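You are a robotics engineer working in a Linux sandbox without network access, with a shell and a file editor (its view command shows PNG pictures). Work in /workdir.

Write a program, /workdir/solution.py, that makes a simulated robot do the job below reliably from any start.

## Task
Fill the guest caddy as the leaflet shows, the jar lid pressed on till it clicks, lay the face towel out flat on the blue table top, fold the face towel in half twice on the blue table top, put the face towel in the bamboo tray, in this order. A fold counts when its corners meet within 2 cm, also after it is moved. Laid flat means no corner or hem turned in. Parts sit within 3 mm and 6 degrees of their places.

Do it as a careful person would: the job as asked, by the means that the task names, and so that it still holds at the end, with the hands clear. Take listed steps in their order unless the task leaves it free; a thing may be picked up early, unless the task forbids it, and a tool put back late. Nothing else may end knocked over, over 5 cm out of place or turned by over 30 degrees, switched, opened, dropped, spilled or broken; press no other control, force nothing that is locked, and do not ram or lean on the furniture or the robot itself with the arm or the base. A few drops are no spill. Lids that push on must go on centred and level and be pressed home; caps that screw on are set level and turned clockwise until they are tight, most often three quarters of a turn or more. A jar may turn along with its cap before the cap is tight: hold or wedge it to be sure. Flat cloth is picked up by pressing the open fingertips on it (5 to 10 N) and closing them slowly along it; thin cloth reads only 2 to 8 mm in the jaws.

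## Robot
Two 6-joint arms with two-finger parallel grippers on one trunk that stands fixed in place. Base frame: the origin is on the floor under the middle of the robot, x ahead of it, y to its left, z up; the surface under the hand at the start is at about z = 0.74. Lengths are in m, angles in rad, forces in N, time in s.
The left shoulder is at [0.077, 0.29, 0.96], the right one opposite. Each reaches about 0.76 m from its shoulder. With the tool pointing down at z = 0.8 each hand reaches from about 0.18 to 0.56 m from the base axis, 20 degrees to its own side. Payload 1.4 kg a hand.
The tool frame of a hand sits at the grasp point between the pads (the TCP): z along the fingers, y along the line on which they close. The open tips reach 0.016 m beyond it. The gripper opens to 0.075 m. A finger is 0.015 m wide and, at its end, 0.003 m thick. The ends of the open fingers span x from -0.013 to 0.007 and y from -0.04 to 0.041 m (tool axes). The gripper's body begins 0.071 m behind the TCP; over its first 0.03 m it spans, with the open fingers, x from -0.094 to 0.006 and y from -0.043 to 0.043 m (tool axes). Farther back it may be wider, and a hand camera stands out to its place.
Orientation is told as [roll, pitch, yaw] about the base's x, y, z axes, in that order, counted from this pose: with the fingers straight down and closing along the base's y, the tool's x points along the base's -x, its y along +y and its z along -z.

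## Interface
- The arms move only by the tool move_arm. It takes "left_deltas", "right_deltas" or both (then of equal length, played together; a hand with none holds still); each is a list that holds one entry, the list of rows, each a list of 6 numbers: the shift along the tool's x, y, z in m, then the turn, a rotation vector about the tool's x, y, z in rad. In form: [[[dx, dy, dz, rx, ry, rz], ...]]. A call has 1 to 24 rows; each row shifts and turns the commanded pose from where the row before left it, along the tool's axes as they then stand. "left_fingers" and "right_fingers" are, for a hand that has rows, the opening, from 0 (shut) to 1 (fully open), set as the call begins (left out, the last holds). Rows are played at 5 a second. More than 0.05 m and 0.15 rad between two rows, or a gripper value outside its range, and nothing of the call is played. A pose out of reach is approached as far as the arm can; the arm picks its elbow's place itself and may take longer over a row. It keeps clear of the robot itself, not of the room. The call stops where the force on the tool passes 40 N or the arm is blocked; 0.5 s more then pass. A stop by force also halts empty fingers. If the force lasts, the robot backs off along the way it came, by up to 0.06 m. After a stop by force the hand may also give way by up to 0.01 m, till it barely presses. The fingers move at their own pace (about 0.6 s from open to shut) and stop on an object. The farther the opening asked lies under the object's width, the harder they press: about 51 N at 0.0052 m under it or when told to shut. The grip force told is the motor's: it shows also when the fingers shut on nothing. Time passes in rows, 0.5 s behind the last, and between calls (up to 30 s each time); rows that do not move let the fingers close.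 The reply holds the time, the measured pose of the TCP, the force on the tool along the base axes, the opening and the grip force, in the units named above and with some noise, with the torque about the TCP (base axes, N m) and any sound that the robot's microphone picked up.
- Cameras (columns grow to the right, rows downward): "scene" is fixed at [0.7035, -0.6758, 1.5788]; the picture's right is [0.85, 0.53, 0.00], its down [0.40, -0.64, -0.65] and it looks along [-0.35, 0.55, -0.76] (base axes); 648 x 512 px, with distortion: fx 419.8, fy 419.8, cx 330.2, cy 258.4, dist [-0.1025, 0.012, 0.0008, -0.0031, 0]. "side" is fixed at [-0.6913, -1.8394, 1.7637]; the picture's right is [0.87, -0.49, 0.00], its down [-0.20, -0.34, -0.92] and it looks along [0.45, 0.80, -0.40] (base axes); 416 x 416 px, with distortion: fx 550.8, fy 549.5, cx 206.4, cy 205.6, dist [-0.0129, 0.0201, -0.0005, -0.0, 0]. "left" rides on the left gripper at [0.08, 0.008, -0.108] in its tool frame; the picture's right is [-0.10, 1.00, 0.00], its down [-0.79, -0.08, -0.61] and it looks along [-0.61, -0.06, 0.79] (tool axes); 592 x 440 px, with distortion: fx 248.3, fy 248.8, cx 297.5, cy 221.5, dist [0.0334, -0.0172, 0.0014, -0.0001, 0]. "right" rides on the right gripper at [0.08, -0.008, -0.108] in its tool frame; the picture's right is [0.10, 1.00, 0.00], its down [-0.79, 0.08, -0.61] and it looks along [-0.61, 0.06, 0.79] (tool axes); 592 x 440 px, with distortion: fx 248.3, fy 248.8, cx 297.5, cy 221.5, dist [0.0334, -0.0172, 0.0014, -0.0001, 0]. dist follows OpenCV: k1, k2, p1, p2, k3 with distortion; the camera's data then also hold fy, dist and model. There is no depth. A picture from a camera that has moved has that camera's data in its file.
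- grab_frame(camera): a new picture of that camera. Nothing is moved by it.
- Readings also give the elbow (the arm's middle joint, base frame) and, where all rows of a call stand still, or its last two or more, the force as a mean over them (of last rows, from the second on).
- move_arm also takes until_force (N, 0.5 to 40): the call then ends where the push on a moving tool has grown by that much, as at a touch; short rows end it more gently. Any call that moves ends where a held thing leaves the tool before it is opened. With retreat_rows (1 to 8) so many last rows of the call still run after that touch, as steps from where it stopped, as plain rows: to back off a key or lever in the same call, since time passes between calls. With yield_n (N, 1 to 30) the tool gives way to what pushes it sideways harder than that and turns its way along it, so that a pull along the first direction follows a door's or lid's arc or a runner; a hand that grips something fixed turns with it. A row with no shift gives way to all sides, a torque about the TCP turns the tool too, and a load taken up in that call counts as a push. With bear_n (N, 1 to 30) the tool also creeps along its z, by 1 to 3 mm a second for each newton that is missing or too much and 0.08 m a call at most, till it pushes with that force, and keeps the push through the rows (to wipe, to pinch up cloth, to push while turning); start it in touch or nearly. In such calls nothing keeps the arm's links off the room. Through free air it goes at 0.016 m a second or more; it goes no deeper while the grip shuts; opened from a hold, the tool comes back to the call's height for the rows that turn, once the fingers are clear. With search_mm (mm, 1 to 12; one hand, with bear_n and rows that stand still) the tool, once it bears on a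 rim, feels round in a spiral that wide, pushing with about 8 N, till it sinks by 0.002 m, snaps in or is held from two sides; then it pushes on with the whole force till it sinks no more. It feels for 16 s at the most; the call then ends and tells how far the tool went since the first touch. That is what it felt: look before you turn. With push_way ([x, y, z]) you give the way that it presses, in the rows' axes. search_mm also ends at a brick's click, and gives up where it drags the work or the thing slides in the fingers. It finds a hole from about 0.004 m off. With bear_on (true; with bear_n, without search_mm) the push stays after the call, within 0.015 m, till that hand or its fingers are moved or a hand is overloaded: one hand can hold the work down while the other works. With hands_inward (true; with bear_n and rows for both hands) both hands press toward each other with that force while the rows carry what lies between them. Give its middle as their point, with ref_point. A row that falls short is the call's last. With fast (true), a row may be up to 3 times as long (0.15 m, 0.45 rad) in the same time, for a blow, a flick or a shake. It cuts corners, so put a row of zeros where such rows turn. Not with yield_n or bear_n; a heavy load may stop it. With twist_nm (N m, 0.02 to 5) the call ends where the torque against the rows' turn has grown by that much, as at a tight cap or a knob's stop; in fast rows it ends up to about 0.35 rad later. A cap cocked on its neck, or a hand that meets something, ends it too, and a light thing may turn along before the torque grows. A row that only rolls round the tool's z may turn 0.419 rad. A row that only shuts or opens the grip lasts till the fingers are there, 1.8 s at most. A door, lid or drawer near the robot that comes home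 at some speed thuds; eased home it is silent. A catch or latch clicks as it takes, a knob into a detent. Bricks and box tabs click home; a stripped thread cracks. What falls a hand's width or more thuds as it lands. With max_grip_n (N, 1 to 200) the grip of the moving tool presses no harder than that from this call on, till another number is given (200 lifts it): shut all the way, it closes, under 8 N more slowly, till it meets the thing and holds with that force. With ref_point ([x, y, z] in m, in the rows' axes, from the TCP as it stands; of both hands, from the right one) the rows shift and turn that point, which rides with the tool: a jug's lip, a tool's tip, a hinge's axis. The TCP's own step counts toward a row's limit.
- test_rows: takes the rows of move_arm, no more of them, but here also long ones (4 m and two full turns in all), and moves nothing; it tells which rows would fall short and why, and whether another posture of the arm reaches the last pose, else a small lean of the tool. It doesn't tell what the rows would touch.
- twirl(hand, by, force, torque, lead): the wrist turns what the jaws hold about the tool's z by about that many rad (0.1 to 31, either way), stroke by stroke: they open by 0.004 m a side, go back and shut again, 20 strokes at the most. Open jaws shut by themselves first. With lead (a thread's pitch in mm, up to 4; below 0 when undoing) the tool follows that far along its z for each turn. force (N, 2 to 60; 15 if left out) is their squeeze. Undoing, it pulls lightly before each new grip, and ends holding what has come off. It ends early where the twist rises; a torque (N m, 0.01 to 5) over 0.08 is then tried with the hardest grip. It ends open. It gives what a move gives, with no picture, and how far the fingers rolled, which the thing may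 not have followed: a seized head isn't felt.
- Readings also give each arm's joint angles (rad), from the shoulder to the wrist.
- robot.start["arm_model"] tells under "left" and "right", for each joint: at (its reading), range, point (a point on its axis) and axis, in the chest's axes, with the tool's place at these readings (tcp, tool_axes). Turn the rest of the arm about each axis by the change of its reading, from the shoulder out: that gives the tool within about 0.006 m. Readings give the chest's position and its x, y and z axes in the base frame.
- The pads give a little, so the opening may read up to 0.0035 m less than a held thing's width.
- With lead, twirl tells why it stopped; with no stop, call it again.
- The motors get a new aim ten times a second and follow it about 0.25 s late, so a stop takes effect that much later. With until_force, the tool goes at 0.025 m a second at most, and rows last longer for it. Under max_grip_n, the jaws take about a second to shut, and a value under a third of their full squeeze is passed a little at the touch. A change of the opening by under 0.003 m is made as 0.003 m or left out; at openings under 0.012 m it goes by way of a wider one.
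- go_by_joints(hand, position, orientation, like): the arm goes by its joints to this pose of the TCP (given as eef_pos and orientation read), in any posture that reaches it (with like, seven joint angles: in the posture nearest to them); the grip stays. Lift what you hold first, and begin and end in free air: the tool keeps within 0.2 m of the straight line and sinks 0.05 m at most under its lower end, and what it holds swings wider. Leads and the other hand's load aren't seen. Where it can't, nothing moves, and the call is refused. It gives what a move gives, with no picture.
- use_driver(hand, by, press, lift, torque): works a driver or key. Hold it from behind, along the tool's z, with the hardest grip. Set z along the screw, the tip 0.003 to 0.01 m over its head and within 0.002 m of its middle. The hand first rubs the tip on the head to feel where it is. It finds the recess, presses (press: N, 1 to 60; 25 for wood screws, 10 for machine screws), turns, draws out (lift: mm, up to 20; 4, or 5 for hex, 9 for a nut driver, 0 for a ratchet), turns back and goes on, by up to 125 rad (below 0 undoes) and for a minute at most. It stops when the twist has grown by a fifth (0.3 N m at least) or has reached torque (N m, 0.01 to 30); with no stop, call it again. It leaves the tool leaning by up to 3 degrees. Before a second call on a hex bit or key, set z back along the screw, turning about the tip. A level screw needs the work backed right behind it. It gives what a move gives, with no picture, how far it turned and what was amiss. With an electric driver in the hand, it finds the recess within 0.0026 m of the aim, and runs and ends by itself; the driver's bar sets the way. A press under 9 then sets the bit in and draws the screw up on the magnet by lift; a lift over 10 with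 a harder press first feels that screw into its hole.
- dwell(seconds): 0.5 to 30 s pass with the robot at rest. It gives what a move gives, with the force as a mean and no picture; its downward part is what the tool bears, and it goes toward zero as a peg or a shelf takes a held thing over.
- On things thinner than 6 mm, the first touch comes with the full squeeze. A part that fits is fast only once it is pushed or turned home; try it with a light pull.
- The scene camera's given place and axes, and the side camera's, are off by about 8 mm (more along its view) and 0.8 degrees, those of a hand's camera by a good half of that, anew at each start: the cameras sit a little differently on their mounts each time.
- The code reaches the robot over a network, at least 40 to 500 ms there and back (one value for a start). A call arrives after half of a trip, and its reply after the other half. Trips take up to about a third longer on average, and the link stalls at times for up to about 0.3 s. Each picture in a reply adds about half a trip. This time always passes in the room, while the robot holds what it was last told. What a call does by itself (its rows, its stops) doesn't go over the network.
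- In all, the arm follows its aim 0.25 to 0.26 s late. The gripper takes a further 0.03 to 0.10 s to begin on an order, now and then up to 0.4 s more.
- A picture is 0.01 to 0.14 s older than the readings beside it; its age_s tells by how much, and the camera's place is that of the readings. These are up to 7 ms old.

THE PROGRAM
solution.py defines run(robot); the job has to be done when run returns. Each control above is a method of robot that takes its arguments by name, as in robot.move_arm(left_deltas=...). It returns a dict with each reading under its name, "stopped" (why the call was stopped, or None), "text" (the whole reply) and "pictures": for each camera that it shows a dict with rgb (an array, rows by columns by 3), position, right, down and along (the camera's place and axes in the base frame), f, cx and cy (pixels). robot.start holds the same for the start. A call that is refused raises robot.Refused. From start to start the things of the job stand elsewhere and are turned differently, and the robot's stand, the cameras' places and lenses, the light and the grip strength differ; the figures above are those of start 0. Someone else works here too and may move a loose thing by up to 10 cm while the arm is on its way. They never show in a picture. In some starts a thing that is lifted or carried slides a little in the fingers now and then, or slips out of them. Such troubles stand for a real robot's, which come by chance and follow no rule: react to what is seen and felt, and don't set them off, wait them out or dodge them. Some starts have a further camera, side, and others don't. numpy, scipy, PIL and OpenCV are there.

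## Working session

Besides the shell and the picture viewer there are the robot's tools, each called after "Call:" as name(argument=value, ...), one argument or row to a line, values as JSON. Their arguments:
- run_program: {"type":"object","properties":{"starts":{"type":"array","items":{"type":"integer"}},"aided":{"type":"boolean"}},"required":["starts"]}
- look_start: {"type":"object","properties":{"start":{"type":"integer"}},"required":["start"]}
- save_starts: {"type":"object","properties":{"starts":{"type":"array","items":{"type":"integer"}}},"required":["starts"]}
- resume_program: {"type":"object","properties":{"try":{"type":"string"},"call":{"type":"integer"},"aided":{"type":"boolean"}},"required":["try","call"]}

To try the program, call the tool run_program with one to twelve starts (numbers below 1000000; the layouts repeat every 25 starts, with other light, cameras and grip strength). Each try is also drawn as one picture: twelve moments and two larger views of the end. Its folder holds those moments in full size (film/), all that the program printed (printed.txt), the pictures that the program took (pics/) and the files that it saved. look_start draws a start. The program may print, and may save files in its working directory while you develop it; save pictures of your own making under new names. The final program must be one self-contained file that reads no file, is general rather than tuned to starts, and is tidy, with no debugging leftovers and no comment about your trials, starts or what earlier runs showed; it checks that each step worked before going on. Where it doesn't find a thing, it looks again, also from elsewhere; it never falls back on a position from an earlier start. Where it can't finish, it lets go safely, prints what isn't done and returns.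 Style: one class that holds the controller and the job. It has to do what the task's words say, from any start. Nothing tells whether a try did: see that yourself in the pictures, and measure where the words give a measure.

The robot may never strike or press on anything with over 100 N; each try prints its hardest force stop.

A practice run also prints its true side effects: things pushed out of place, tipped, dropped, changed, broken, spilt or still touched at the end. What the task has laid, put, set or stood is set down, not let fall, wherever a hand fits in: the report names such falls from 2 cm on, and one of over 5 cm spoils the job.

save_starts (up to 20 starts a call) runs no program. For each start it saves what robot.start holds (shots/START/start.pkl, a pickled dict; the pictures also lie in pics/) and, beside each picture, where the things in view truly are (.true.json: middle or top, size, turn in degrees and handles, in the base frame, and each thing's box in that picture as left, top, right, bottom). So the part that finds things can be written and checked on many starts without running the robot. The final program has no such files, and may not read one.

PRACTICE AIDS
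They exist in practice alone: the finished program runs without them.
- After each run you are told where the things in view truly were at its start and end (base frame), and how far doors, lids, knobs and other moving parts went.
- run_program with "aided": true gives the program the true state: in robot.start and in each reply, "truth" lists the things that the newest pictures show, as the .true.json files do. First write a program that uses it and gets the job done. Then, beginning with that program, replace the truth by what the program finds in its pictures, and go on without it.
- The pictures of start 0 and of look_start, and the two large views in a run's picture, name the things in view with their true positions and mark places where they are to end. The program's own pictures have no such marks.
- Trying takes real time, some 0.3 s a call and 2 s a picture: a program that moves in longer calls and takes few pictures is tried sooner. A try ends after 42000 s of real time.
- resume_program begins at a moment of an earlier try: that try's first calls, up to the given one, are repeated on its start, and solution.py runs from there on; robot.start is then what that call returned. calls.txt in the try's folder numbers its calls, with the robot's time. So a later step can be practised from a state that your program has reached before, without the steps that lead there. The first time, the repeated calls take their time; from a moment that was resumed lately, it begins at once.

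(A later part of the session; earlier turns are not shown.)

```bash
cd /workdir; cat src/55_move.py src/57_plan.py
```

```text
    # ------------------------------------------------------------------------ moving

    def play(self, aims, fingers=None, **options):
        """Takes the hands' aims through lists of joint angles, one row each; tells of a stop."""
        aims = {hand: np.array([self.aims[hand], *angles]) for hand, angles in aims.items()}
        while True:
            rows = {hand: self.rows(hand, angles) for hand, angles in aims.items()}
            long = np.any([(norm(r[:, :3]) > 0.048) | (norm(r[:, 3:]) > 0.145)
                           for r in rows.values()], 0)
            if not long.any():
                break
            i = np.flatnonzero(long)
            aims = {hand: np.insert(q, i + 1, (q[i] + q[i + 1]) / 2, 0) for hand, q in aims.items()}
        for hand, opening in (fingers or {}).items():
            options[hand + "_fingers"] = float(np.clip(opening / OPENING, 0.0, 1.0))
        for first in range(0, len(long), 24):
            for hand in aims:
                options[hand + "_deltas"] = [rows[hand][first:first + 24].tolist()]
            self.reading = self.robot.move_arm(**options)
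            self.heard.append(self.reading.get("heard", ""))
            stop = self.reading["stopped"] or next(
                (key for key in self.reading if "out of reach" in key), None)
            for hand in aims:
                self.aims[hand] = aims[hand][:first + 25][-1]
                if stop or "bear_n" in options:
                    self.aims[hand] = self.angles(hand)
                    self.adrift.add(hand)
            if stop:
                break
        return stop

    def rows(self, hand, angles):
        poses = [forward(self.arms[hand], q)[:2] for q in angles]
        return np.array([[*(p2 - p1) @ axes1, *rotvec(axes1.T @ axes2)]
                         for (p1, axes1), (p2, axes2) in zip(poses, poses[1:])])

    def force(self, hand):
        return np.array(self.reading.get(hand + "_mean force", self.reading[hand + "_wrist_force"]))

    def route(self, hand, poses, counts):
        """Joint angles along even arcs round the shoulder through true poses, in so many steps."""
        arm, angles = self.true_arm(hand), [self.angles(hand)]
        for (p, axes), count in zip(poses, counts):
            begin, (end, miss) = angles[-1], reach(arm, p, axes, 0.02)
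            if miss > 0.004:
                raise Trouble(f"the {hand} hand cannot reach {np.round(p, 3)}")
            here, there = (forward(arm, q)[0] - arm.points[0] for q in (begin, end))
            swing = wrap(heading(there) - heading(here))
            for share in np.arange(1, count + 1) / count:
                q = begin + share * (end - begin)
                offset = yawed(share * swing) @ (here + share * (there @ yawed(swing) - here))
                angles.append(inverse(arm, arm.points[0] + offset, forward(arm, q)[1], q, 0.02)[0])
        return np.array(angles)

    def routes(self, paths, step):
        """Routes of equal length for hands that move together."""
        counts = []
        for hand, poses in paths.items():
            stops = [self.pose(hand), *poses]
            counts.append([max(1.0, norm(p2 - p1) / step, norm(rotvec(axes2 @ axes1.T)) / 0.12)
                           for (p1, axes1), (p2, axes2) in zip(stops, stops[1:])])
        counts = np.ceil(np.max(counts, 0) - 1e-3).astype(int)
        return {hand: self.route(hand, poses, counts) for hand, poses in paths.items()}

    def lead(self, hand, angles):
        """How far the aim has to be ahead of the joints, for their friction, at each of the angles.
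        It begins with how far it is ahead now."""
        most = self.lag[hand]
        leads = [np.clip(self.aims[hand] - self.sag[hand] - angles[0], -most, most)]
        for step in np.diff(angles, axis=0):
            leads.append(np.clip(leads[-1] + 4 * step, -most, most))
        return np.array(leads)

    def move(self, paths, step=0.035, press=0.0, rest=0, **options):
        """Moves hands through their lists of true poses.

        With press they then push down with that force; rest adds rows that stand still.
        """
        routes, leads, aims = self.routes(paths, step), {}, {}
        for hand, angles in routes.items():
            leads[hand] = self.lead(hand, angles)
            aims[hand] = list(angles + self.sag[hand] + leads[hand])[1:]
            if press:
                push = self.give(hand, angles[-1], -press * UP)
                aims[hand] += [aims[hand][-1] + push * share for share in (0.34, 0.67, 1.0)]
            aims[hand] += aims[hand][-1:] * rest
        stop = self.play(aims, **options)
        if not stop and not press and "bear_n" not in options:
            for hand, angles in routes.items():
                self.learn_joints(hand, angles, leads[hand][-1])
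        return stop

    def learn_joints(self, hand, angles, lead):
        """Learns from where a free move has ended how the joints sag and lag; or, after a stop,
        where the robot's aim lies."""
        short = angles[-1] - self.angles(hand)
        if hand in self.adrift:
            self.aims[hand] = self.aims[hand] - short
            self.adrift.remove(hand)
            return
        sliding = (np.abs(lead) > 0.95 * self.lag[hand]) & (np.abs(angles[-1] - angles[0]) > 0.01)
        short = np.clip(short, -0.01, 0.01) * sliding
        self.sag[hand] = self.sag[hand] + 0.2 * short
        self.lag[hand] = np.clip(self.lag[hand] + 0.1 * short * np.sign(lead), 0.5 * LAG, 1.6 * LAG)

    def give(self, hand, q, force):
        """How far the aim has to lie beyond the joints for the tool to push with a force."""
        tcp, _, *joints = forward(self.arms[hand], q)
        return force @ jacobian(tcp, *joints)[3:] / STIFFNESS

    def settle(self, hand, pose, within=0.001, tries=3):
        """Nudges a free hand till its readings put it at the pose."""
        for _ in range(tries):
            p, axes = self.pose(hand)
            if norm((pose[0] - p) * [1, 1, 0.5]) < within and norm(rotvec(pose[1] @ axes.T)) < 0.02:
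                break
            q = self.angles(hand)
            wanted = inverse(self.true_arm(hand), *pose, q)[0]
            before, after = self.lead(hand, [q, wanted])
            change = wanted - q + 0.7 * (after - before)
            self.play({hand: [self.aims[hand] + share * change for share in (0.7, 1.0, 1.0)]})

    def go(self, hand, *poses, opening=None, **options):
        fingers = None if opening is None else {hand: opening}
        return self.move({hand: poses}, fingers=fingers, **options)

    def grip(self, openings, rows=3, **options):
        """Opens or shuts fingers while the hands stand still."""
        return self.play({hand: [self.aims[hand]] * rows for hand in openings}, openings, **options)

    # ------------------------------------------------------------------------ choosing poses

    def solids(self, *but):
        return [solid_of(name, thing) for name, thing in self.things.items()
                if name not in but and name not in self.held] + [self.leaflet] * bool(self.leaflet)

    def reaches(self, hand, *poses, opening=OPENING):
        """Whether the arm takes these poses with something to spare."""
        arm = self.true_arm(hand)
        for p, axes in poses:
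            if norm(p - 0.22 * axes[:, 2] - arm.points[1]) > 0.56:
                return False
            q, miss = reach(arm, p, axes, 0.08)
            if (miss > 5e-4 or body_gap(self.arms[hand], q, opening) < 0.0
                    or inverse(arm, p + 0.012 * unit(p - arm.points[1]), axes, q, 0.08)[1] > 5e-4):
                return False
        return True

    def room(self, hand, pose, opening, rise, solids):
        """The gap that a hand keeps on its way down to a pose; -1 where it cannot get there."""
        poses = [raised(pose, height) for height in {0.0, rise / 2, rise}]
        least = min(gaps(hand_points(*pose, opening), solids).min() for pose in poses)
        return least if least > 0 and self.reaches(hand, *poses, opening=opening) else -1.0

    def apart(self, poses, opening=OPENING):
        return arms_gap(self.arms, {hand: reach(self.true_arm(hand), *poses[hand])[0]
                                    for hand in HANDS}, opening)

    def bearing(self, hand, p):
        return heading(at(p, 0.0) - self.arms[hand].points[0])

    def lifted(self, hand, pose, level):
        """The pose raised to a level, and drawn in or out as far as the arm needs for that."""
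        p, axes = pose
        inward = unit(at(self.arms[hand].points[0] - p, 0.0))
        for pull in sorted(np.arange(-0.08, 0.2, 0.02), key=abs):
            high = at(p, max(p[2], level)) + pull * inward, axes
            if self.reaches(hand, high):
                return high
        return pose

    def leeway(self, paths, opening):
        """By how much moving hands keep farther from things than they should; below 0 if not."""
        routes = self.routes(paths, 0.02)
        arms = {hand: self.true_arm(hand) for hand in HANDS}
        angles, solids, table = {hand: self.angles(hand) for hand in HANDS}, self.solids(), []
        solids += [self.heap] * bool(self.heap) + [TOP] * bool(self.held)
        for stage in zip(*routes.values()):
            angles.update(zip(routes, stage))
            row = [[arms_gap(self.arms, angles, opening) + 0.01]]
            for hand in routes:
                p, axes, joints, _ = forward(arms[hand], angles[hand])
                points = [hand_points(p, axes, opening)] + [
                    (np.vstack(SHAPES[name].bodies) @ grip.axes.T + grip.p) @ axes.T + p
                    for name, grip in self.held.items() if grip.hand == hand]
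                row += [[body_gap(self.arms[hand], angles[hand], opening) + 0.01],
                        gaps(np.vstack(points), solids), gaps(joints[3:], solids) - 0.04]
            table.append(np.concatenate(row))
        wanted = np.minimum(0.02, np.minimum(table[0], table[-1]) - 0.004)
        return (np.array(table) - wanted).min()

    def ways(self, goals):
        """Paths to the goals, the lowest first; a part is rather carried round things than over."""
        yield {hand: [goal] for hand, goal in goals.items()}
        if self.held and list(goals) == ["left"]:
            (p, axes), (end, end_axes) = self.pose("left"), goals["left"]
            aside = at(turned_left(unit((end - p)[:2])), 0.0)
            for shift, share in product((0.0, 0.05, -0.05, 0.1, -0.1), (0.7, 0.5, 0.3, 0.0)):
                spot = p + share * (end - p) + shift * aside
                turned = rot(share * rotvec(end_axes @ axes.T)) @ axes
                via = [(at(spot, z), turned) for z in (p[2], max(p[2], end[2]))]
                if spot[0] > self.near_edge() + 0.03 and self.reaches("left", *via):
                    yield {"left": [*via, goals["left"]]}
        for level in np.arange(0.8, 1.01, 0.02) if self.held else (0.82, 0.86, 0.9, 0.95, 1.0):
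            yield {hand: [self.lifted(hand, pose, level) for pose in (self.pose(hand), goal)] + [goal]
                   for hand, goal in goals.items()}

    def near_edge(self):
        return max(self.table_front or 0.0, STAND.half[0] - 0.02)

    def travel(self, goals, opening=None):
        """Takes hands to their poses by the lowest way that is clear."""
        fingers = None if opening is None else dict.fromkeys(goals, opening)
        width = opening or max(self.reading[hand + "_opening"] for hand in goals)
        for _ in range(2):
            ways = []
            for paths in self.ways(goals):
                ways.append((self.leeway(paths, width), paths))
                if ways[-1][0] >= 0:
                    break
            leeway, paths = max(ways, key=lambda way: way[0])
            if leeway < -0.012 and len(goals) > 1:
                self.park("left")
                self.travel({"right": goals["right"]}, opening)
                return self.travel({"left": goals["left"]}, opening)
            if leeway < -0.012:
                raise Trouble("no clear way for the " + " and ".join(goals) + " hand")
            stop = self.move(paths, 0.02 if self.held else 0.035, fingers=fingers)
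            if not stop or all(norm(self.pose(hand)[0] - goals[hand][0]) < 0.012 for hand in goals):
                return
            if "out of reach" not in stop:
                break
        raise Trouble(stop)

    def vantage(self, hand, points):
        """A pose from which the hand's camera shows most of the points, steeply and from near."""
        place, camera = self.cameras[hand]
        shoulder = self.arms[hand].points[0]
        facing, poses, costs = self.bearing(hand, points.mean(0)), [], []
        spots = np.array([at(shoulder + far * yawed(facing + swing)[:, 0], z) for far, swing, z in product(
            np.arange(0.2, 0.56, 0.04), (-0.6, -0.3, 0.0, 0.3, 0.6), (0.92, 0.96, 1.0, 1.04, 1.08))])
        for yaw, pitch in product(np.arange(-1.6, 1.61, 0.4), (-0.15, 0.0, 0.15, 0.3, 0.45)):
            axes = tool_axes(facing + yaw, pitch)
            eyes = spots + axes @ place
            rays = points - eyes[:, None]
            x, y, depth = np.moveaxis(rays @ axes @ camera.T, -1, 0)
            x, y = np.abs(x) / np.maximum(depth, 0.01), y / np.maximum(depth, 0.01)
            shown = (x < 1.1) & (np.abs(y) < 0.82) & ((y < -0.15) | (x > np.minimum(0.55 + 0.75 * y, 0.8)))
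            cost = 3 * (1 - shown.mean(1)) + (norm(rays[..., :2]) / -rays[..., 2]).mean(1) \
                + norm(rays).mean(1)
            poses += [(spot, axes) for spot in spots]
            costs += list(np.where(eyes[:, 0] > STAND.half[0] + 0.01, cost, np.inf))
        return next(poses[i] for i in np.argsort(costs)
                    if self.room(hand, poses[i], OPENING, 0.0, self.solids()) > 0.025)

    def rest_pose(self, hand):
        return np.array([0.29, SIDE[hand] * 0.42, 0.99]), tool_axes(SIDE[hand] * 0.3, 0.05)

    def park(self, *hands):
        """Takes empty hands out to their own sides."""
        goals = {hand: self.rest_pose(hand) for hand in hands
                 if norm(self.pose(hand)[0] - self.rest_pose(hand)[0]) > 0.03}
        if goals:
            if arms_gap(self.arms, {hand: self.angles(hand) for hand in HANDS}, OPENING) < 0.025:
                self.move({hand: [self.lifted(hand, (p + [0.0, SIDE[hand] * 0.03, 0.02], axes), 0.0)]
                           for hand in HANDS for p, axes in [self.pose(hand)]}, step=0.015)
            self.travel(goals, OPENING)
```

```bash
cd /workdir; cp -r src dev/src_080; cd dev; cat ed.py; python - <<'EOF'
from ed import edit
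edit('src/35_cloth.py',
("PUT_ROLL = 0.3\nASKEW = 0.1\n",""),
("""SHORT = 0.017           # how far short of the lower edge the fingers end the second fold
ALONG = 0.05            # how far from its hems the doubled towel is held
LOOKS = 80              # how often the towel is looked at before the job is given up
""","""ALONG = 0.055           # how far from its hems the doubled towel is held
LOOKS = 150             # how often the towel is looked at before the job is given up
"""),
("SQUEEZED = {1: 0.0018, 2: 0.0031, 4: 0.007}","SQUEEZED = {1: 0.0018, 2: 0.0031, 4: 0.0064}"),
("SCOOPS = {2: ((0.048, 0.25, 0.015, 0.006), (0.0, 0.25, 0.045, 0.0076)),\n",
"""SCOOPS = {2: ((0.066, 0.18, 0.024, 0.006), (0.045, 0.31, 0.038, 0.007), (0.026, 0.52, 0.049, 0.0065),
              (0.0, 0.52, 0.056, 0.008)),
"""),
("# How the towel lies when flat","PLAN = np.moveaxis",
"""# How the towel lies when flat, folded once, folded twice and stored: its sides; by how much they may
# be too short, and those at free corners too long, as when a lower layer ends early; how far its
# outline may stray from them; how ragged it may be at the corners where its layers are free; by
# how much the top layer may end short there, least and most; and the level of its edges.
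Lie = namedtuple("Lie", "sides short long stray free gap level")
FLAT = Lie((TOWEL, TOWEL), 0.015, 0.03, 0.0095, {}, None, CLOTH)
HALF = Lie((TOWEL, 0.147), 0.013, 0.012, 0.014, {2: 0.016, 3: 0.016}, None, CLOTH + 0.003)
QUARTER = Lie((0.152, 0.148), 0.02, 0.0095, 0.014, {2: 0.015}, (0.009, 0.0197), CLOTH + 0.008)
STORED = Lie((0.148, 0.154), 0.02, 0.0105, 0.014, {1: 0.018}, (0.009, 0.0192), CLOTH + 0.012)
"""),
("""    if (extra.min() < -lie.short - slack or extra.max() > lie.long + slack
""","""    long = [lie.long if i in lie.free or (i + 1) % 4 in lie.free else FLAT.long for i in range(4)]
    if (extra.min() < -lie.short - slack or (extra - long).max() > slack
"""))
edit('src/70_towel.py',
('''        the last view."""
        for _ in range(2):
''','''        the last view."""
        self.park(*set(HANDS) - set(spots))
        for _ in range(2):
'''),
('''        self.park("left")
        self.sight({hand: spot}''','''        self.sight({hand: spot}'''),
('''                self.park(OTHER[hand])
                self.pinch({hand: take})''','''                self.pinch({hand: take})'''),
("yawed(skew + ASKEW)","yawed(skew)"),
('''        goal, start = Record(xy=half[2], inward=unit(left - ahead)), self.tip(hand)
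''','''        goal, start = Record(xy=half[2], inward=unit(left - ahead)), self.tip(hand)
        # Jaws that stand wider hold the edge in a pleat, which runs out as they let go.
        short = np.interp(self.reading[hand + "_opening"], [0.0048, 0.0075], [0.018, 0.032])
'''),
("@ left + SHORT)","@ left + short)"),
("pitch, PUT_ROLL])","pitch, 0.3])"),
('''            lie, slack = lies[done], 0.0002 * max(look - LOOKS / 2, 0)
''','''            lie, slack = lies[done], 0.0002 * max(look - 0.65 * LOOKS, 0)
'''),
('''(not lie.gap or norm(self.layer_gap(corners, lie)) < lie.gap + slack)):''','''(not lie.gap or lie.gap[0] < self.layer_gap(corners, lie) < lie.gap[1] + slack)):'''),
('''        """The way from where the outermost layers of the folded towel end to the corner of its top
        layer, at the corner where they are free."""''','''        """How far the corner of the folded towel's top layer is from where its outermost layers
        end.  It never gets as far as they do, for it has to go round them at the fold."""'''),
('''        return top_corner(view, spot.corners[0], lie.level + 0.009) - spot.corners[0].xy''','''        return norm(top_corner(view, spot.corners[0], lie.level + 0.009) - spot.corners[0].xy)'''))
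EOF
cat ../src/60_find.py ../src/65_parts.py
```

```text
def edit(p,*pairs):
    p='/workdir/'+p; s=open(p).read()
    for pr in pairs:
        if len(pr)==2:
            assert s.count(pr[0])>=1,(p,pr[0]); s=s.replace(*pr)
        else:
            a=s.index(pr[0]); b=s.index(pr[1],a+1) if pr[1] else len(s); s=s[:a]+pr[2]+s[b:]
    open(p,'w').write(s)

    # ------------------------------------------------------------------------ finding things

    def survey(self, hands, shift=0.0):
        """Pictures from the hands' lookouts, or from beside them."""
        views = []
        for lookouts in zip(*(LOOKOUTS[hand] for hand in hands)):
            self.travel({hand: self.lifted(hand, (at([x + 0.4 * shift, y - SIDE[hand] * shift], 0.99),
                                                  tool_axes(yaw + 4 * shift, pitch)), 0.0)
                         for hand, (x, y, yaw, pitch) in zip(hands, lookouts)},
                        None if self.held else OPENING)
            views += [self.look(hand) for hand in hands]
        for view in views:
            self.place_camera(view)
        return views

    def see_room(self, views):
        """Finds the table's front edge and the leaflet."""
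        table, _ = plan_map(views, [colour_mask(view, ["table"]) for view in views], TABLE)
        white, _ = plan_map(views, [colour_mask(view, ["white"]) for view in views], TABLE)
        beyond, _ = plan_map(views, [view.light < -0.45 for view in views], TABLE)
        ahead = PLAN[..., 0] - self.things["caddy"].p[0]
        front = straight_edge(beyond * (ahead < -0.1), table)
        leaflet = straight_edge(table * (ahead > 0.0), white)
        if front is not None:
            self.table_front = front[:, 0].max()
        if leaflet is not None:
            self.leaflet = leaflet_solid(leaflet, table)

    def level(self, name, xy, tilt=0.0):
        """The height of what a part at this place rests on."""
        seat, caddy = self.seat(name), solid_of("caddy", self.things["caddy"])
        if (not tilt and norm(xy[:2] - seat.p[:2]) < 0.007
                and set(HOLDS[name].bed) <= {"caddy", *self.seated}):
            return seat.p[2]
        return TABLE + 2 * caddy.half[2] * (gaps(at(xy, TABLE + 0.01)[None], [caddy])[0] < 0)

    def appearance(self, view, name, z):
        """The shape that a part shows as it stands at a level, and the mask of what hides it."""
        if z != self.seat(name).p[2]:
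            return name, self.covered(view, name)
        return "sunken " * (name != "lid") + name, self.covered(view, name, *HOLDS[name].bed)

    def see_part(self, views, name, near=None):
        """Finds a part, anywhere or near a place; tells if it did.  After a mishap it may lie on
        its side."""
        def allowed(x, y):
            point = np.array([[x, y, TABLE + 0.01]])
            return (self.near_edge() < x < self.things["caddy"].p[0] + 0.2 and -0.3 < y < 0.68
                    and gaps(point, self.solids(*SHAPES)).min() > 0.0
                    and (near is None or norm(point[0, :2] - near[:2]) < 0.16))

        def seeds(view, z, tilt):
            if z == seat.p[2]:
                return [(*seat.p[:2], yaw_of(seat.axes))]
            return [seed for seed in blob_seeds(view, name, self.covered(view, name), allowed, z, tilt)
                    if z == TABLE or self.level(name, np.array(seed)) > TABLE]

        def best_near(view, poses, z, tilt):
            looks, hidden = self.appearance(view, name, z)
            return locate(view, looks, poses, hidden, z, tilt)

        best, seat = Record(score=0.55), self.seat(name)
        stances = [(z, 0.0) for z in (TABLE, TABLE + SHAPES["caddy"].size[2], seat.p[2])]
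        for z, tilt in stances + FALLEN * (self.had_mishap and name in TOPPLES):
            found = []
            for view in views:
                thing = best_near(view, seeds(view, z, tilt), z, tilt)
                if (thing and thing.score > 0.4 and all(norm(thing.p - other.p) > 0.01 for other in found)
                        and (0.0 < tilt < 1.5 or self.level(name, thing.seed, tilt) == z)):
                    found.append(thing)
            for thing in found:
                again = [best_near(view, [thing.seed], z, tilt) for view in views]
                scores = [a.score if norm(a.p - thing.p) < 0.02 else 0.0 for a in again if a]
                thing.score = np.mean(sorted(scores)[-2:]) - 0.03 * bool(tilt)
                if thing.score > best.score:
                    best = self.things[name] = thing
        return best.score > 0.55

    def fit_standing(self, view, name, tilt=0.004, height=0.0007):
        """The fit of a part whose tilt and height are so uncertain."""
        thing, turn = self.things[name], 0.1 if SHAPES[name].period else 1e-4
        spread = np.diag([tilt, tilt, turn, 0.004, 0.004, height]) ** 2
        looks, hidden = self.appearance(view, name, thing.p[2])
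        return fit_closely(view, looks, thing.p, thing.axes, spread, hidden)

    def fit_part(self, view, name, least=0.4):
        """Sharpens a part's place by its outline in a near view; tells if it fits.  After a mishap
        it may ride on an edge."""
        thing = self.things[name]
        if lies(name, thing):
            return self.fit_fallen(view, name, least)
        fit = self.fit_standing(view, name)
        if fit.share < 0.6 and self.had_mishap:
            leaning = self.fit_standing(view, name, 0.2, 0.004)
            if leaning.share > 0.7 and tilt_of(leaning.axes) > 0.1:
                self.things[name] = as_fitted(name, leaning)
                return True
        if fit.share > least:
            self.things[name] = Record(p=at(fit.p, thing.p[2]), axes=yawed(fit.twist[2]) @ thing.axes)
        return fit.share > least

    def fit_fallen(self, view, name, least):
        """Like fit_part; it also finds how far the part leans, and which end is its top."""
        thing, length = self.things[name], SHAPES[name].size[2]
        flat = thing.p[2] < TABLE + SHAPES[name].size[0] + 0.006 and tilt_of(thing.axes) > 1.47
        if flat:
            thing = posed(name, (*(thing.p + length / 2 * thing.axes[:, 2])[:2], yaw_of(thing.axes)),
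                          TABLE, np.pi / 2)
        tilt, height = (0.02, 0.001) if flat else (0.15, 0.004)
        spread = np.diag([tilt, tilt, 0.15, 0.005, 0.005, height]) ** 2
        starts = [(thing.p, thing.axes), (thing.p + length * thing.axes[:, 2], thing.axes * [-1, 1, -1])]
        fit = max((fit_closely(view, name, *start, spread, self.covered(view, name))
                   for start in starts[:1 + (tilt_of(thing.axes) > 1.3)]), key=lambda fit: fit.count)
        if fit.share > least:
            self.things[name] = as_fitted(name, fit)
        return fit.share > least

    def find(self, names, hands=("left",)):
        """Looks for things from ever new places till all are found, and for other lost parts."""
        for shift in (0.0, 0.05, -0.05):
            views = self.survey(hands, shift)
            yellow, _ = plan_map(views, [colour_mask(view, ["towel"]) for view in views], CLOTH)
            self.cloth = PLAN[::10, ::10][yellow[::10, ::10] > 0.35]
            if "caddy" in self.things:
                if self.leaflet is None or self.table_front is None:
                    self.see_room(views)
                for name in SEATS:
                    if name not in self.things:
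                        self.see_part(views, name)
            if all(name in self.things for name in names):
                return
        raise Trouble("cannot find the " + ", ".join(n for n in names if n not in self.things))

    # ------------------------------------------------------------------------ planning holds

    def seat(self, name):
        """The pose in which a part belongs."""
        caddy, (along, height) = self.things["caddy"], SEATS[name]
        return Record(p=caddy.p + caddy.axes @ [0.0, along, height], axes=caddy.axes)

    def obstacles(self, name, thing, but=()):
        """What the hand has to keep off as it holds a part at a place, cloth included."""
        near = self.cloth[norm(self.cloth - thing.p[:2]) < 0.06]
        bed = HOLDS[name].bed if thing.p[2] > TABLE and not lies(name, thing) else ()
        return self.solids(name, *but, *bed) + [
            solid(at(xy, TABLE), np.eye(3), (0.006, 0.006, 0.025), 0.006) for xy in near]

    def hold_pose(self, name, thing, grip, yaw, pitch):
        axes, height = tool_axes(yaw, pitch), HOLDS[name].height
        if grip.rights:
            return thing.p + (height + 0.008) * thing.axes[:, 2] - 0.01 * axes[:, 2], axes
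        height += 0.01 * max(0.0, np.sin(pitch)) + 0.003 * (name == "soap" and thing.p[2] > TABLE)
        return thing.p + height * thing.axes[:, 2] + grip.aside * axes[:, 1] - axes @ PAD, axes

    def sightline(self, pose, point, solids):
        """The gap beside the left camera's line of sight to a point."""
        line = np.linspace(pose[0] + pose[1] @ self.cameras["left"][0], point, 15)
        return min(gaps(line, solids).min(), gaps(line, [STAND]).min() - 0.015)

    def best_hold(self, name, thing, grip, pitch, taking=False, but=()):
        """How much room the left hand has at best round a part, and its yaw for that."""
        facing, rise = self.bearing("left", thing.p), HOLDS[name].rise
        yaws = facing + np.arange(-2.0, 2.01, 0.2)
        if SHAPES[name].period:
            yaws = yaw_of(thing.axes) + grip.turn + np.array([0.0, np.pi])
        if lies(name, thing):
            yaws = yaw_of(thing.axes) + np.array([grip.turn])
        best, solids = (-1.0, 0.0), self.obstacles(name, thing, but)
        opening = grip.opening if taking else grip.width + 0.01
        for yaw in sorted(wrap(yaws - facing) + facing, key=lambda y: abs(y - facing / 2)):
            bias = 0.001 * abs(yaw - facing / 2)
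            pose = self.hold_pose(name, thing, grip, yaw, pitch)
            room = min(0.01, gaps(HAND_BODY @ pose[1].T + pose[0], [TOP])[0] - 0.003)
            if taking:
                top = thing.p + SHAPES[name].size[2] * thing.axes[:, 2]
                room = min(room, self.sightline(raised(pose, rise), top, solids))
            if room > max(0.0, best[0] + bias):
                best = max(best, (min(room, self.room("left", pose, opening, rise, solids)) - bias, yaw))
        return best

    def plan_hold(self, name, goal, least=0.001, but=()):
        """The grip, and the hand's yaw and pitch at the part and at the goal; None where they
        leave less than the least room.  A part that leans is turned up about the jaws' line."""
        plans, thing, hold = [], self.things[name], HOLDS[name]
        for i, grip in enumerate(hold.righting if lies(name, thing) else hold.grips):
            for pitch in PITCHES:
                take, yaw = self.best_hold(name, thing, grip, pitch, True, but)
                ahead, _, up = thing.axes[:, 2] @ yawed(yaw)
                put_pitch = pitch + np.arctan2(ahead, up) - tilt_of(goal.axes) * np.cos(grip.turn)
                put, put_yaw = self.best_hold(name, goal, grip, put_pitch) if take > least else (0, 0)
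                if put > least:
                    pose = self.hold_pose(name, goal, grip, put_yaw, put_pitch)
                    stretch = max(0.0, 1.1 - reach(self.true_arm("left"), *pose)[0][2])
                    value = min(take, put) + 0.2 * (take + put) - 0.01 * stretch \
                        - 0.006 * max(abs(pitch), abs(put_pitch)) - 0.004 * bool(i)
                    plans.append(Record(grip=grip, yaw=yaw, pitch=pitch, put_yaw=put_yaw,
                                        put_pitch=put_pitch, value=value))
            if any(plan.value > 0.006 for plan in plans):
                break
        return max(plans, key=lambda plan: plan.value, default=None)

    def free_places(self, name):
        """Places on the table where a part may wait, the freest first."""
        caddy, solids = self.things["caddy"], self.solids(*[name] * lies(name, self.things[name]))

        def freedom(xy):
            return min(0.09, gaps(at(xy, TABLE + 0.01)[None], solids).min(),
                       *norm(self.cloth - xy)) - 0.1 * norm(xy - self.things[name].p[:2])

        places = np.array(list(product(np.arange(max(self.near_edge() + 0.07, 0.28), 0.52, 0.03),
                                       caddy.p[1] + np.arange(-0.3, 0.2, 0.03))))
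        return [Record(p=at(xy, TABLE), axes=caddy.axes)
                for xy in sorted(places, key=freedom, reverse=True)[:12]]

    # ------------------------------------------------------------------------ handling parts

    def approach(self, name, goal):
        """Brings the open hand over a part, till a picture from there shows it where it should be.
        Gives the plan for its hold."""
        for _ in range(4):
            if name not in self.things:
                self.find([name])
            plan, before = self.plan_hold(name, goal), self.things[name]
            if plan is None:
                raise Trouble(f"no room to take the {name}")
            pose = self.hold_pose(name, before, plan.grip, plan.yaw, plan.pitch)
            self.travel({"left": raised(pose, HOLDS[name].rise)}, plan.grip.opening)
            view = self.look("left")
            if not self.fit_part(view, name, 0.6):
                if not self.see_part([view], name, before.p):
                    del self.things[name]
                    continue
                self.fit_part(view, name)
            thing = self.things[name]
            if lies(name, thing) != lies(name, before):
                break
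            turn = wrap(yaw_of(thing.axes) - yaw_of(before.axes), np.pi)
            turn *= bool(SHAPES[name].period or lies(name, thing))
            if (norm(thing.p - before.p) < 0.008
                    and max(abs(turn), norm(thing.axes[:, 2] - before.axes[:, 2])) < 0.2):
                plan.yaw += turn
                return plan
        raise Trouble(f"the {name} is not as it seemed")

    def pick(self, name, goal):
        """Takes a part up in a hold that also suits its goal."""
        hand, hold, plan = "left", HOLDS[name], self.approach(name, goal)
        pose = self.hold_pose(name, self.things[name], plan.grip, plan.yaw, plan.pitch)
        stop = self.go(hand, raised(pose, hold.rise - 0.005), raised(pose, 0.001), step=0.015)
        self.settle(hand, pose, 0.002)
        aimed_at, view = self.things[name], self.look(hand)
        seen = self.fit_part(view, name) or self.see_part([view], name, aimed_at.p)
        if stop or not seen or norm(self.things[name].p - aimed_at.p) > 0.012:
            raise Trouble(stop or f"the {name} is not between the fingers")
        (p, axes), thing = self.pose(hand), self.things[name]
        self.grip({hand: 0.0}, max_grip_n=hold.force)
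        # The jaws square the part to themselves and draw it to their middle.
        held = axes.T @ yawed(wrap(yaw_of(axes) - plan.grip.turn - yaw_of(thing.axes), np.pi)) @ thing.axes
        held = rot(np.cross(held[:, 2], unit(held[:, 2] * [1, 0, 1]))) @ held
        middle = (thing.p + hold.height * thing.axes[:, 2] - p) @ axes * [1, 0, 1]
        self.held[name] = Record(hand=hand, plan=plan, axes=held,
                                 p=middle - [0.0, plan.grip.aside, 0.0] - hold.height * held[:, 2])
        lift = 0.016 + hold.depth * (thing.p[2] > TABLE)
        stop = self.has(name) and self.go(hand, raised(pose, lift), step=0.008)
        if stop or not self.has(name):
            raise Trouble(stop or f"missed the {name}")

    def has(self, name):
        """Whether the jaws stand as wide as the part that they are meant to hold."""
        width = self.held[name].plan.grip.width
        return abs(self.reading["left_opening"] - width + 0.001) < min(0.005, 0.55 * width)

    def see_held(self, view, name):
        """Finds where the part sits in the fingers, in which it may have slid or swung."""
        held, turn = self.held[name], np.kron(np.eye(2), view.tool)
        p, axes = view.tcp + view.tool @ held.p, view.tool @ held.axes
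        hidden, rocks = self.covered(view, *SEATS), 0.01 + abs(held.plan.grip.aside)
        firm, slid = (
            fit_closely(view, name, p, axes, turn @ np.diag(spread) ** 2 @ turn.T, hidden, shifts)
            for spread, shifts in (([rocks, 0.015, 0.02, 0.002, 0.0007, 0.003], (0.0, 0.004, -0.004)),
                                   ([rocks, 0.1, 0.02, 0.006, 0.0007, 0.006], (0.0, 0.007, -0.007, 0.014))))
        clearly = slid.share > firm.share + 0.08 + 6 * norm(slid.p - firm.p)
        fit = slid if clearly and slid.count > firm.count else firm
        if fit.share < 0.4 or not self.has(name):
            raise Trouble(f"the {name} is not where it was in the fingers")
        held.p, held.axes = (fit.p - view.tcp) @ view.tool, view.tool.T @ fit.axes

    def carry_pose(self, name, goal):
        """The pose of the hand that has the held part at the goal."""
        held = self.held[name]
        axes = goal.axes @ held.axes.T
        turn = wrap(held.plan.put_yaw - yaw_of(axes))
        if SHAPES[name].period:
            turn = np.pi * round(turn / np.pi)
        axes = yawed(turn) @ axes
        return goal.p - axes @ held.p, axes

    def release(self, name):
        """Opens the left hand's fingers a little and lifts them clear."""
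        opening = np.clip(self.reading["left_opening"] + 0.011, 0.018, OPENING)
        self.grip({"left": opening})
        if self.reading["left_opening"] < opening - 0.005:
            raise Trouble(f"the fingers have no room to let go of the {name}")
        del self.held[name]
        pose, rise = self.pose("left"), HOLDS[name].rise
        self.go("left", raised(pose, rise - 0.02), self.lifted("left", pose, pose[0][2] + rise), step=0.015)

    def set_down(self, name, place):
        """Stands the held part on the table."""
        self.travel({"left": raised(self.carry_pose(name, place), 0.02)})
        with suppress(Trouble):
            self.see_held(self.look("left"), name)
        if self.go("left", self.carry_pose(name, place), step=0.006, press=4.0, rest=1):
            raise Trouble(f"could not set the {name} down")
        self.go("left", self.pose("left"))
        self.things[name] = place
        self.release(name)

    def set_aside(self, name, least, lying=False):
        """Stands or lays a part at a free place, if there is that much room; tells if it did.
        It is laid across the arm's reach, as which the hand can stand it up best."""
        for place, way in product(self.free_places(name)[::2], (1.75, -1.75)[:1 + lying]):
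            if lying:
                place = posed(name, (*place.p[:2], self.bearing("left", place.p) + way), TABLE, np.pi / 2)
            if self.plan_hold(name, place, least):
                self.pick(name, place)
                self.set_down(name, place)
                return True
        return False

    def make_room(self, name, least):
        """Sets aside a part that keeps the hand from this one, or else this one itself; tells
        if it did."""
        loose = [other for other in SEATS if other in self.things and other not in self.seated]
        loose.sort(key=lambda other: norm(self.things[other].p - self.things[name].p))
        goal = self.free_places(name)[0] if lies(name, self.things[name]) else self.seat(name)
        hindering = [other for other in loose[1:4] if self.plan_hold(name, goal, least, [other])]
        for other in hindering + loose[:3]:
            if self.shifted.count(other) < 2 and self.set_aside(other, least):
                self.shifted.append(other)
                return True
        return False

    def stand_up(self, name):
        """Has a good look at a part that seems to have fallen over, and stands it up again; or
        else makes that easier."""
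        self.travel({"left": self.vantage("left", self.things[name].p + circle(0.08, 0.0))}, OPENING)
        view = self.look("left")
        if not (self.see_part([view], name, self.things[name].p) and self.fit_part(view, name)):
            del self.things[name]
        elif lies(name, self.things[name]) and not (
                self.set_aside(name, 0.002) or self.set_aside(name, 0.001, lying=True)
                or self.make_room(name, 0.001)):
            raise Trouble(f"no room to stand the {name} up")

    def insert(self, name):
        """Lines the held part up just over its seat and lowers it; anew where it does not go home."""
        hand, depth = "left", HOLDS[name].depth
        for nudge in NUDGES:
            just_seen = False
            for _ in range(3):
                goal = raised(self.carry_pose(name, self.seat(name)), depth + 0.016)
                self.travel({hand: goal})
                view = self.look(hand)
                self.see_held(view, name)
                if not just_seen and "caddy" not in view.landmarks:
                    around = self.things["caddy"].p + circle(0.13, 0.0)
                    self.travel({hand: self.vantage(hand, around)})
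                    just_seen = "caddy" in self.look(hand).landmarks
                elif norm(self.carry_pose(name, self.seat(name))[0] - goal[0]) < depth + 0.024:
                    break
            else:
                raise Trouble("the caddy does not stay in sight")
            for over in (0.009, 0.004):
                p, axes = self.carry_pose(name, self.seat(name))
                pose = p + at(axes[:2, :2] @ nudge, 0.0), axes
                self.go(hand, raised(pose, depth + over), step=0.005, rest=1)
                if over > 0.005:
                    self.see_held(self.look(hand), name)
            self.settle(hand, raised(pose, depth + over), 0.001, 5)
            if self.goes_home(name, pose):
                return self.release(name)
            self.go(hand, raised(pose, depth + 0.012), step=0.008)
        raise Trouble(f"the {name} does not go into its seat")

    def goes_home(self, name, pose):
        """Lowers the part; the lid has to click and the others to sink in.  The soap has no walls
        to guide it, so it is lined up just clear of the dish's floor."""
        hand, self.heard = "left", []
        if name == "soap":
            pose = raised(pose, 0.003)
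            self.go(hand, pose, step=0.004, rest=1)
            self.settle(hand, pose, 0.001, 8)
            return norm((self.pose(hand)[0] - pose[0]) * [1, 1, 0.5]) < 0.0014
        self.go(hand, pose, step=0.005, press=3.0, rest=1)
        sunk = self.pose(hand)[0][2] < pose[0][2] + (0.004 if name == "lid" else 0.0028)
        for force in (12.0, 18.0, 24.0, 30.0):
            if name == "lid" and sunk and "snap" not in "".join(self.heard):
                self.go(hand, self.pose(hand), press=force, rest=1)
        self.go(hand, self.pose(hand))
        clicked = "snap" in "".join(self.heard)
        if name == "lid" and sunk and not clicked:
            raise Trouble("the lid does not click")
        return sunk or clicked

    def check_seated(self, name):
        """Looks at the part that was just let go; from farther off too, where it does not show."""
        for again in (False, True):
            self.things[name] = self.seat(name)
            if again:
                self.travel({"left": self.vantage("left", self.seat(name).p + circle(0.06, 0.0))})
            view = self.look("left")
            self.things[name] = self.seat(name)
            if self.fit_part(view, name):
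                break
        else:
            del self.things[name]
            raise Trouble(f"the {name} is not in its seat")
        thing, seat = self.things[name], self.seat(name)
        askew = norm(thing.p - seat.p) > (0.0025 if name == "soap" else 0.006)
        if SHAPES[name].period:
            askew |= abs(wrap(yaw_of(thing.axes) - yaw_of(seat.axes), np.pi)) > 0.08
            askew |= tilt_of(self.fit_standing(view, name, 0.1, 0.004).axes) > 0.11
        askew |= tilt_of(thing.axes) > 0.1
        if askew:
            raise Trouble(f"the {name} is not right in its seat")
        self.seated.append(name)

    def free_hand(self):
        """After a mishap: sets down what the left hand still has, and lifts the hand clear."""
        for name in list(self.held):
            self.grip({"left": 0.0}, max_grip_n=HOLDS[name].force)
            plan = self.held[name].plan
            for place in self.free_places(name) * self.has(name):
                room, plan.put_yaw = self.best_hold(name, place, plan.grip, plan.put_pitch)
                if room > 0.003:
                    self.go("left", raised(self.pose("left"), HOLDS[name].depth + 0.006), step=0.008)
                    return self.set_down(name, place)
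            del self.things[name]
            self.release(name)
        if self.pose("left")[0][2] < 0.85:
            self.go("left", self.lifted("left", self.pose("left"), 0.86), step=0.015)

    def seat_part(self, name):
        self.shifted = []
        for attempt in range(12):
            try:
                self.free_hand()
                if name not in self.things:
                    self.find([name])
                least = ROOMY if attempt < 2 else 0.001
                if lies(name, self.things[name]):
                    self.stand_up(name)
                elif self.plan_hold(name, self.seat(name), least) or not self.make_room(name, least):
                    self.pick(name, self.seat(name))
                    self.insert(name)
                    return self.check_seated(name)
            except Trouble as trouble:
                self.had_mishap = True
                print("Caddy:", trouble)
        raise Trouble(f"the {name} is not in its seat")
```

```bash
cd /workdir; cat > dev/x34.py <<'EOF'
# the whole job with its own gates, logged against the truth
T_END = 1600
_see2, _gap, _scoop = (getattr(GuestCaddyJob, n) for n in ('see_towel', 'layer_gap', 'scoop'))
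def true_w(J):
    c = tw(J); return 1.0 if c is None else norm(c[:, None, :2] - c[:, :2]).max()
def see_towel(J, *a):
    if _T[0] > T_END + 130 * (STEP[0] in ('f1', 'f2', 'tray')): raise SystemError('limit')
    if STEP[0] == '': log('PARTS', [n + in_seat(J, n)[1:] for n in SEATS])
    return _see2(J, *a)
def scoop(J, corner, inward, *a):
    r = _scoop(J, corner, inward, *a); log('BITE', im([r[1] @ inward, r[1] @ turned_left(inward)]), 'pitch', r[0][1]); return r
def layer_gap(J, q, lie):
    g = _gap(J, q, lie); log('GAP', 'tray' if lie is STORED else 'table', [0, 0], im(g), 'true', im(true_w(J))); return g
for _n in ('see_towel', 'layer_gap', 'scoop'): setattr(GuestCaddyJob, _n, globals()[_n])
def main(robot):
    LIMIT[0] = 1000; J = GuestCaddyJob(robot)
    J.do_job(); rel(J, 'END'); log('PARTS', [n + in_seat(J, n)[1:] for n in SEATS])
run = tapped(main)
EOF
cd dev; python t_dry.py 3 19 2>&1 | tail -12; cd ..; dev/build.sh dev/spy.py dev/xw.py dev/x34.py
```

```text
3 front 0.155 near [0.3  0.09] [ 0.27 -0.2 ]
    fold_once l p0.3 r p0.3 l p0.3 r p0.3 r3:0.3 [0.70 -0.70] l8:0.1 gap 0.062 rows 95 cpu 2.3
    fold_agai r p0.45 r p0.45 [0.85] gap 0.171 rows 78 cpu 1.6
    put_in_tr r p0.45 r p0.45 [0.30] r4:0.3 gap 0.387 rows 104 cpu 2.0
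    <lambda> r p0.0 r p0.0 gap 0.505 rows 11 cpu 0.3
19 front 0.305 near [ 0.34 -0.05] [ 0.34 -0.34]
    fold_once l p0.6 r p0.3 l p0.6 r p0.3 l2:0.2 [0.70 -0.70] r9:0.1 gap 0.089 rows 85 cpu 2.0
    fold_agai r p0.0 r p0.0 [0.75] r3:0.2 gap 0.358 rows 74 cpu 1.3
    put_in_tr r p0.15 r p0.15 r2:0.2 [0.30] gap 0.493 rows 104 cpu 1.9
    <lambda> r p0.15 r p0.15 gap 0.505 rows 11 cpu 0.4
2709 solution.py
```

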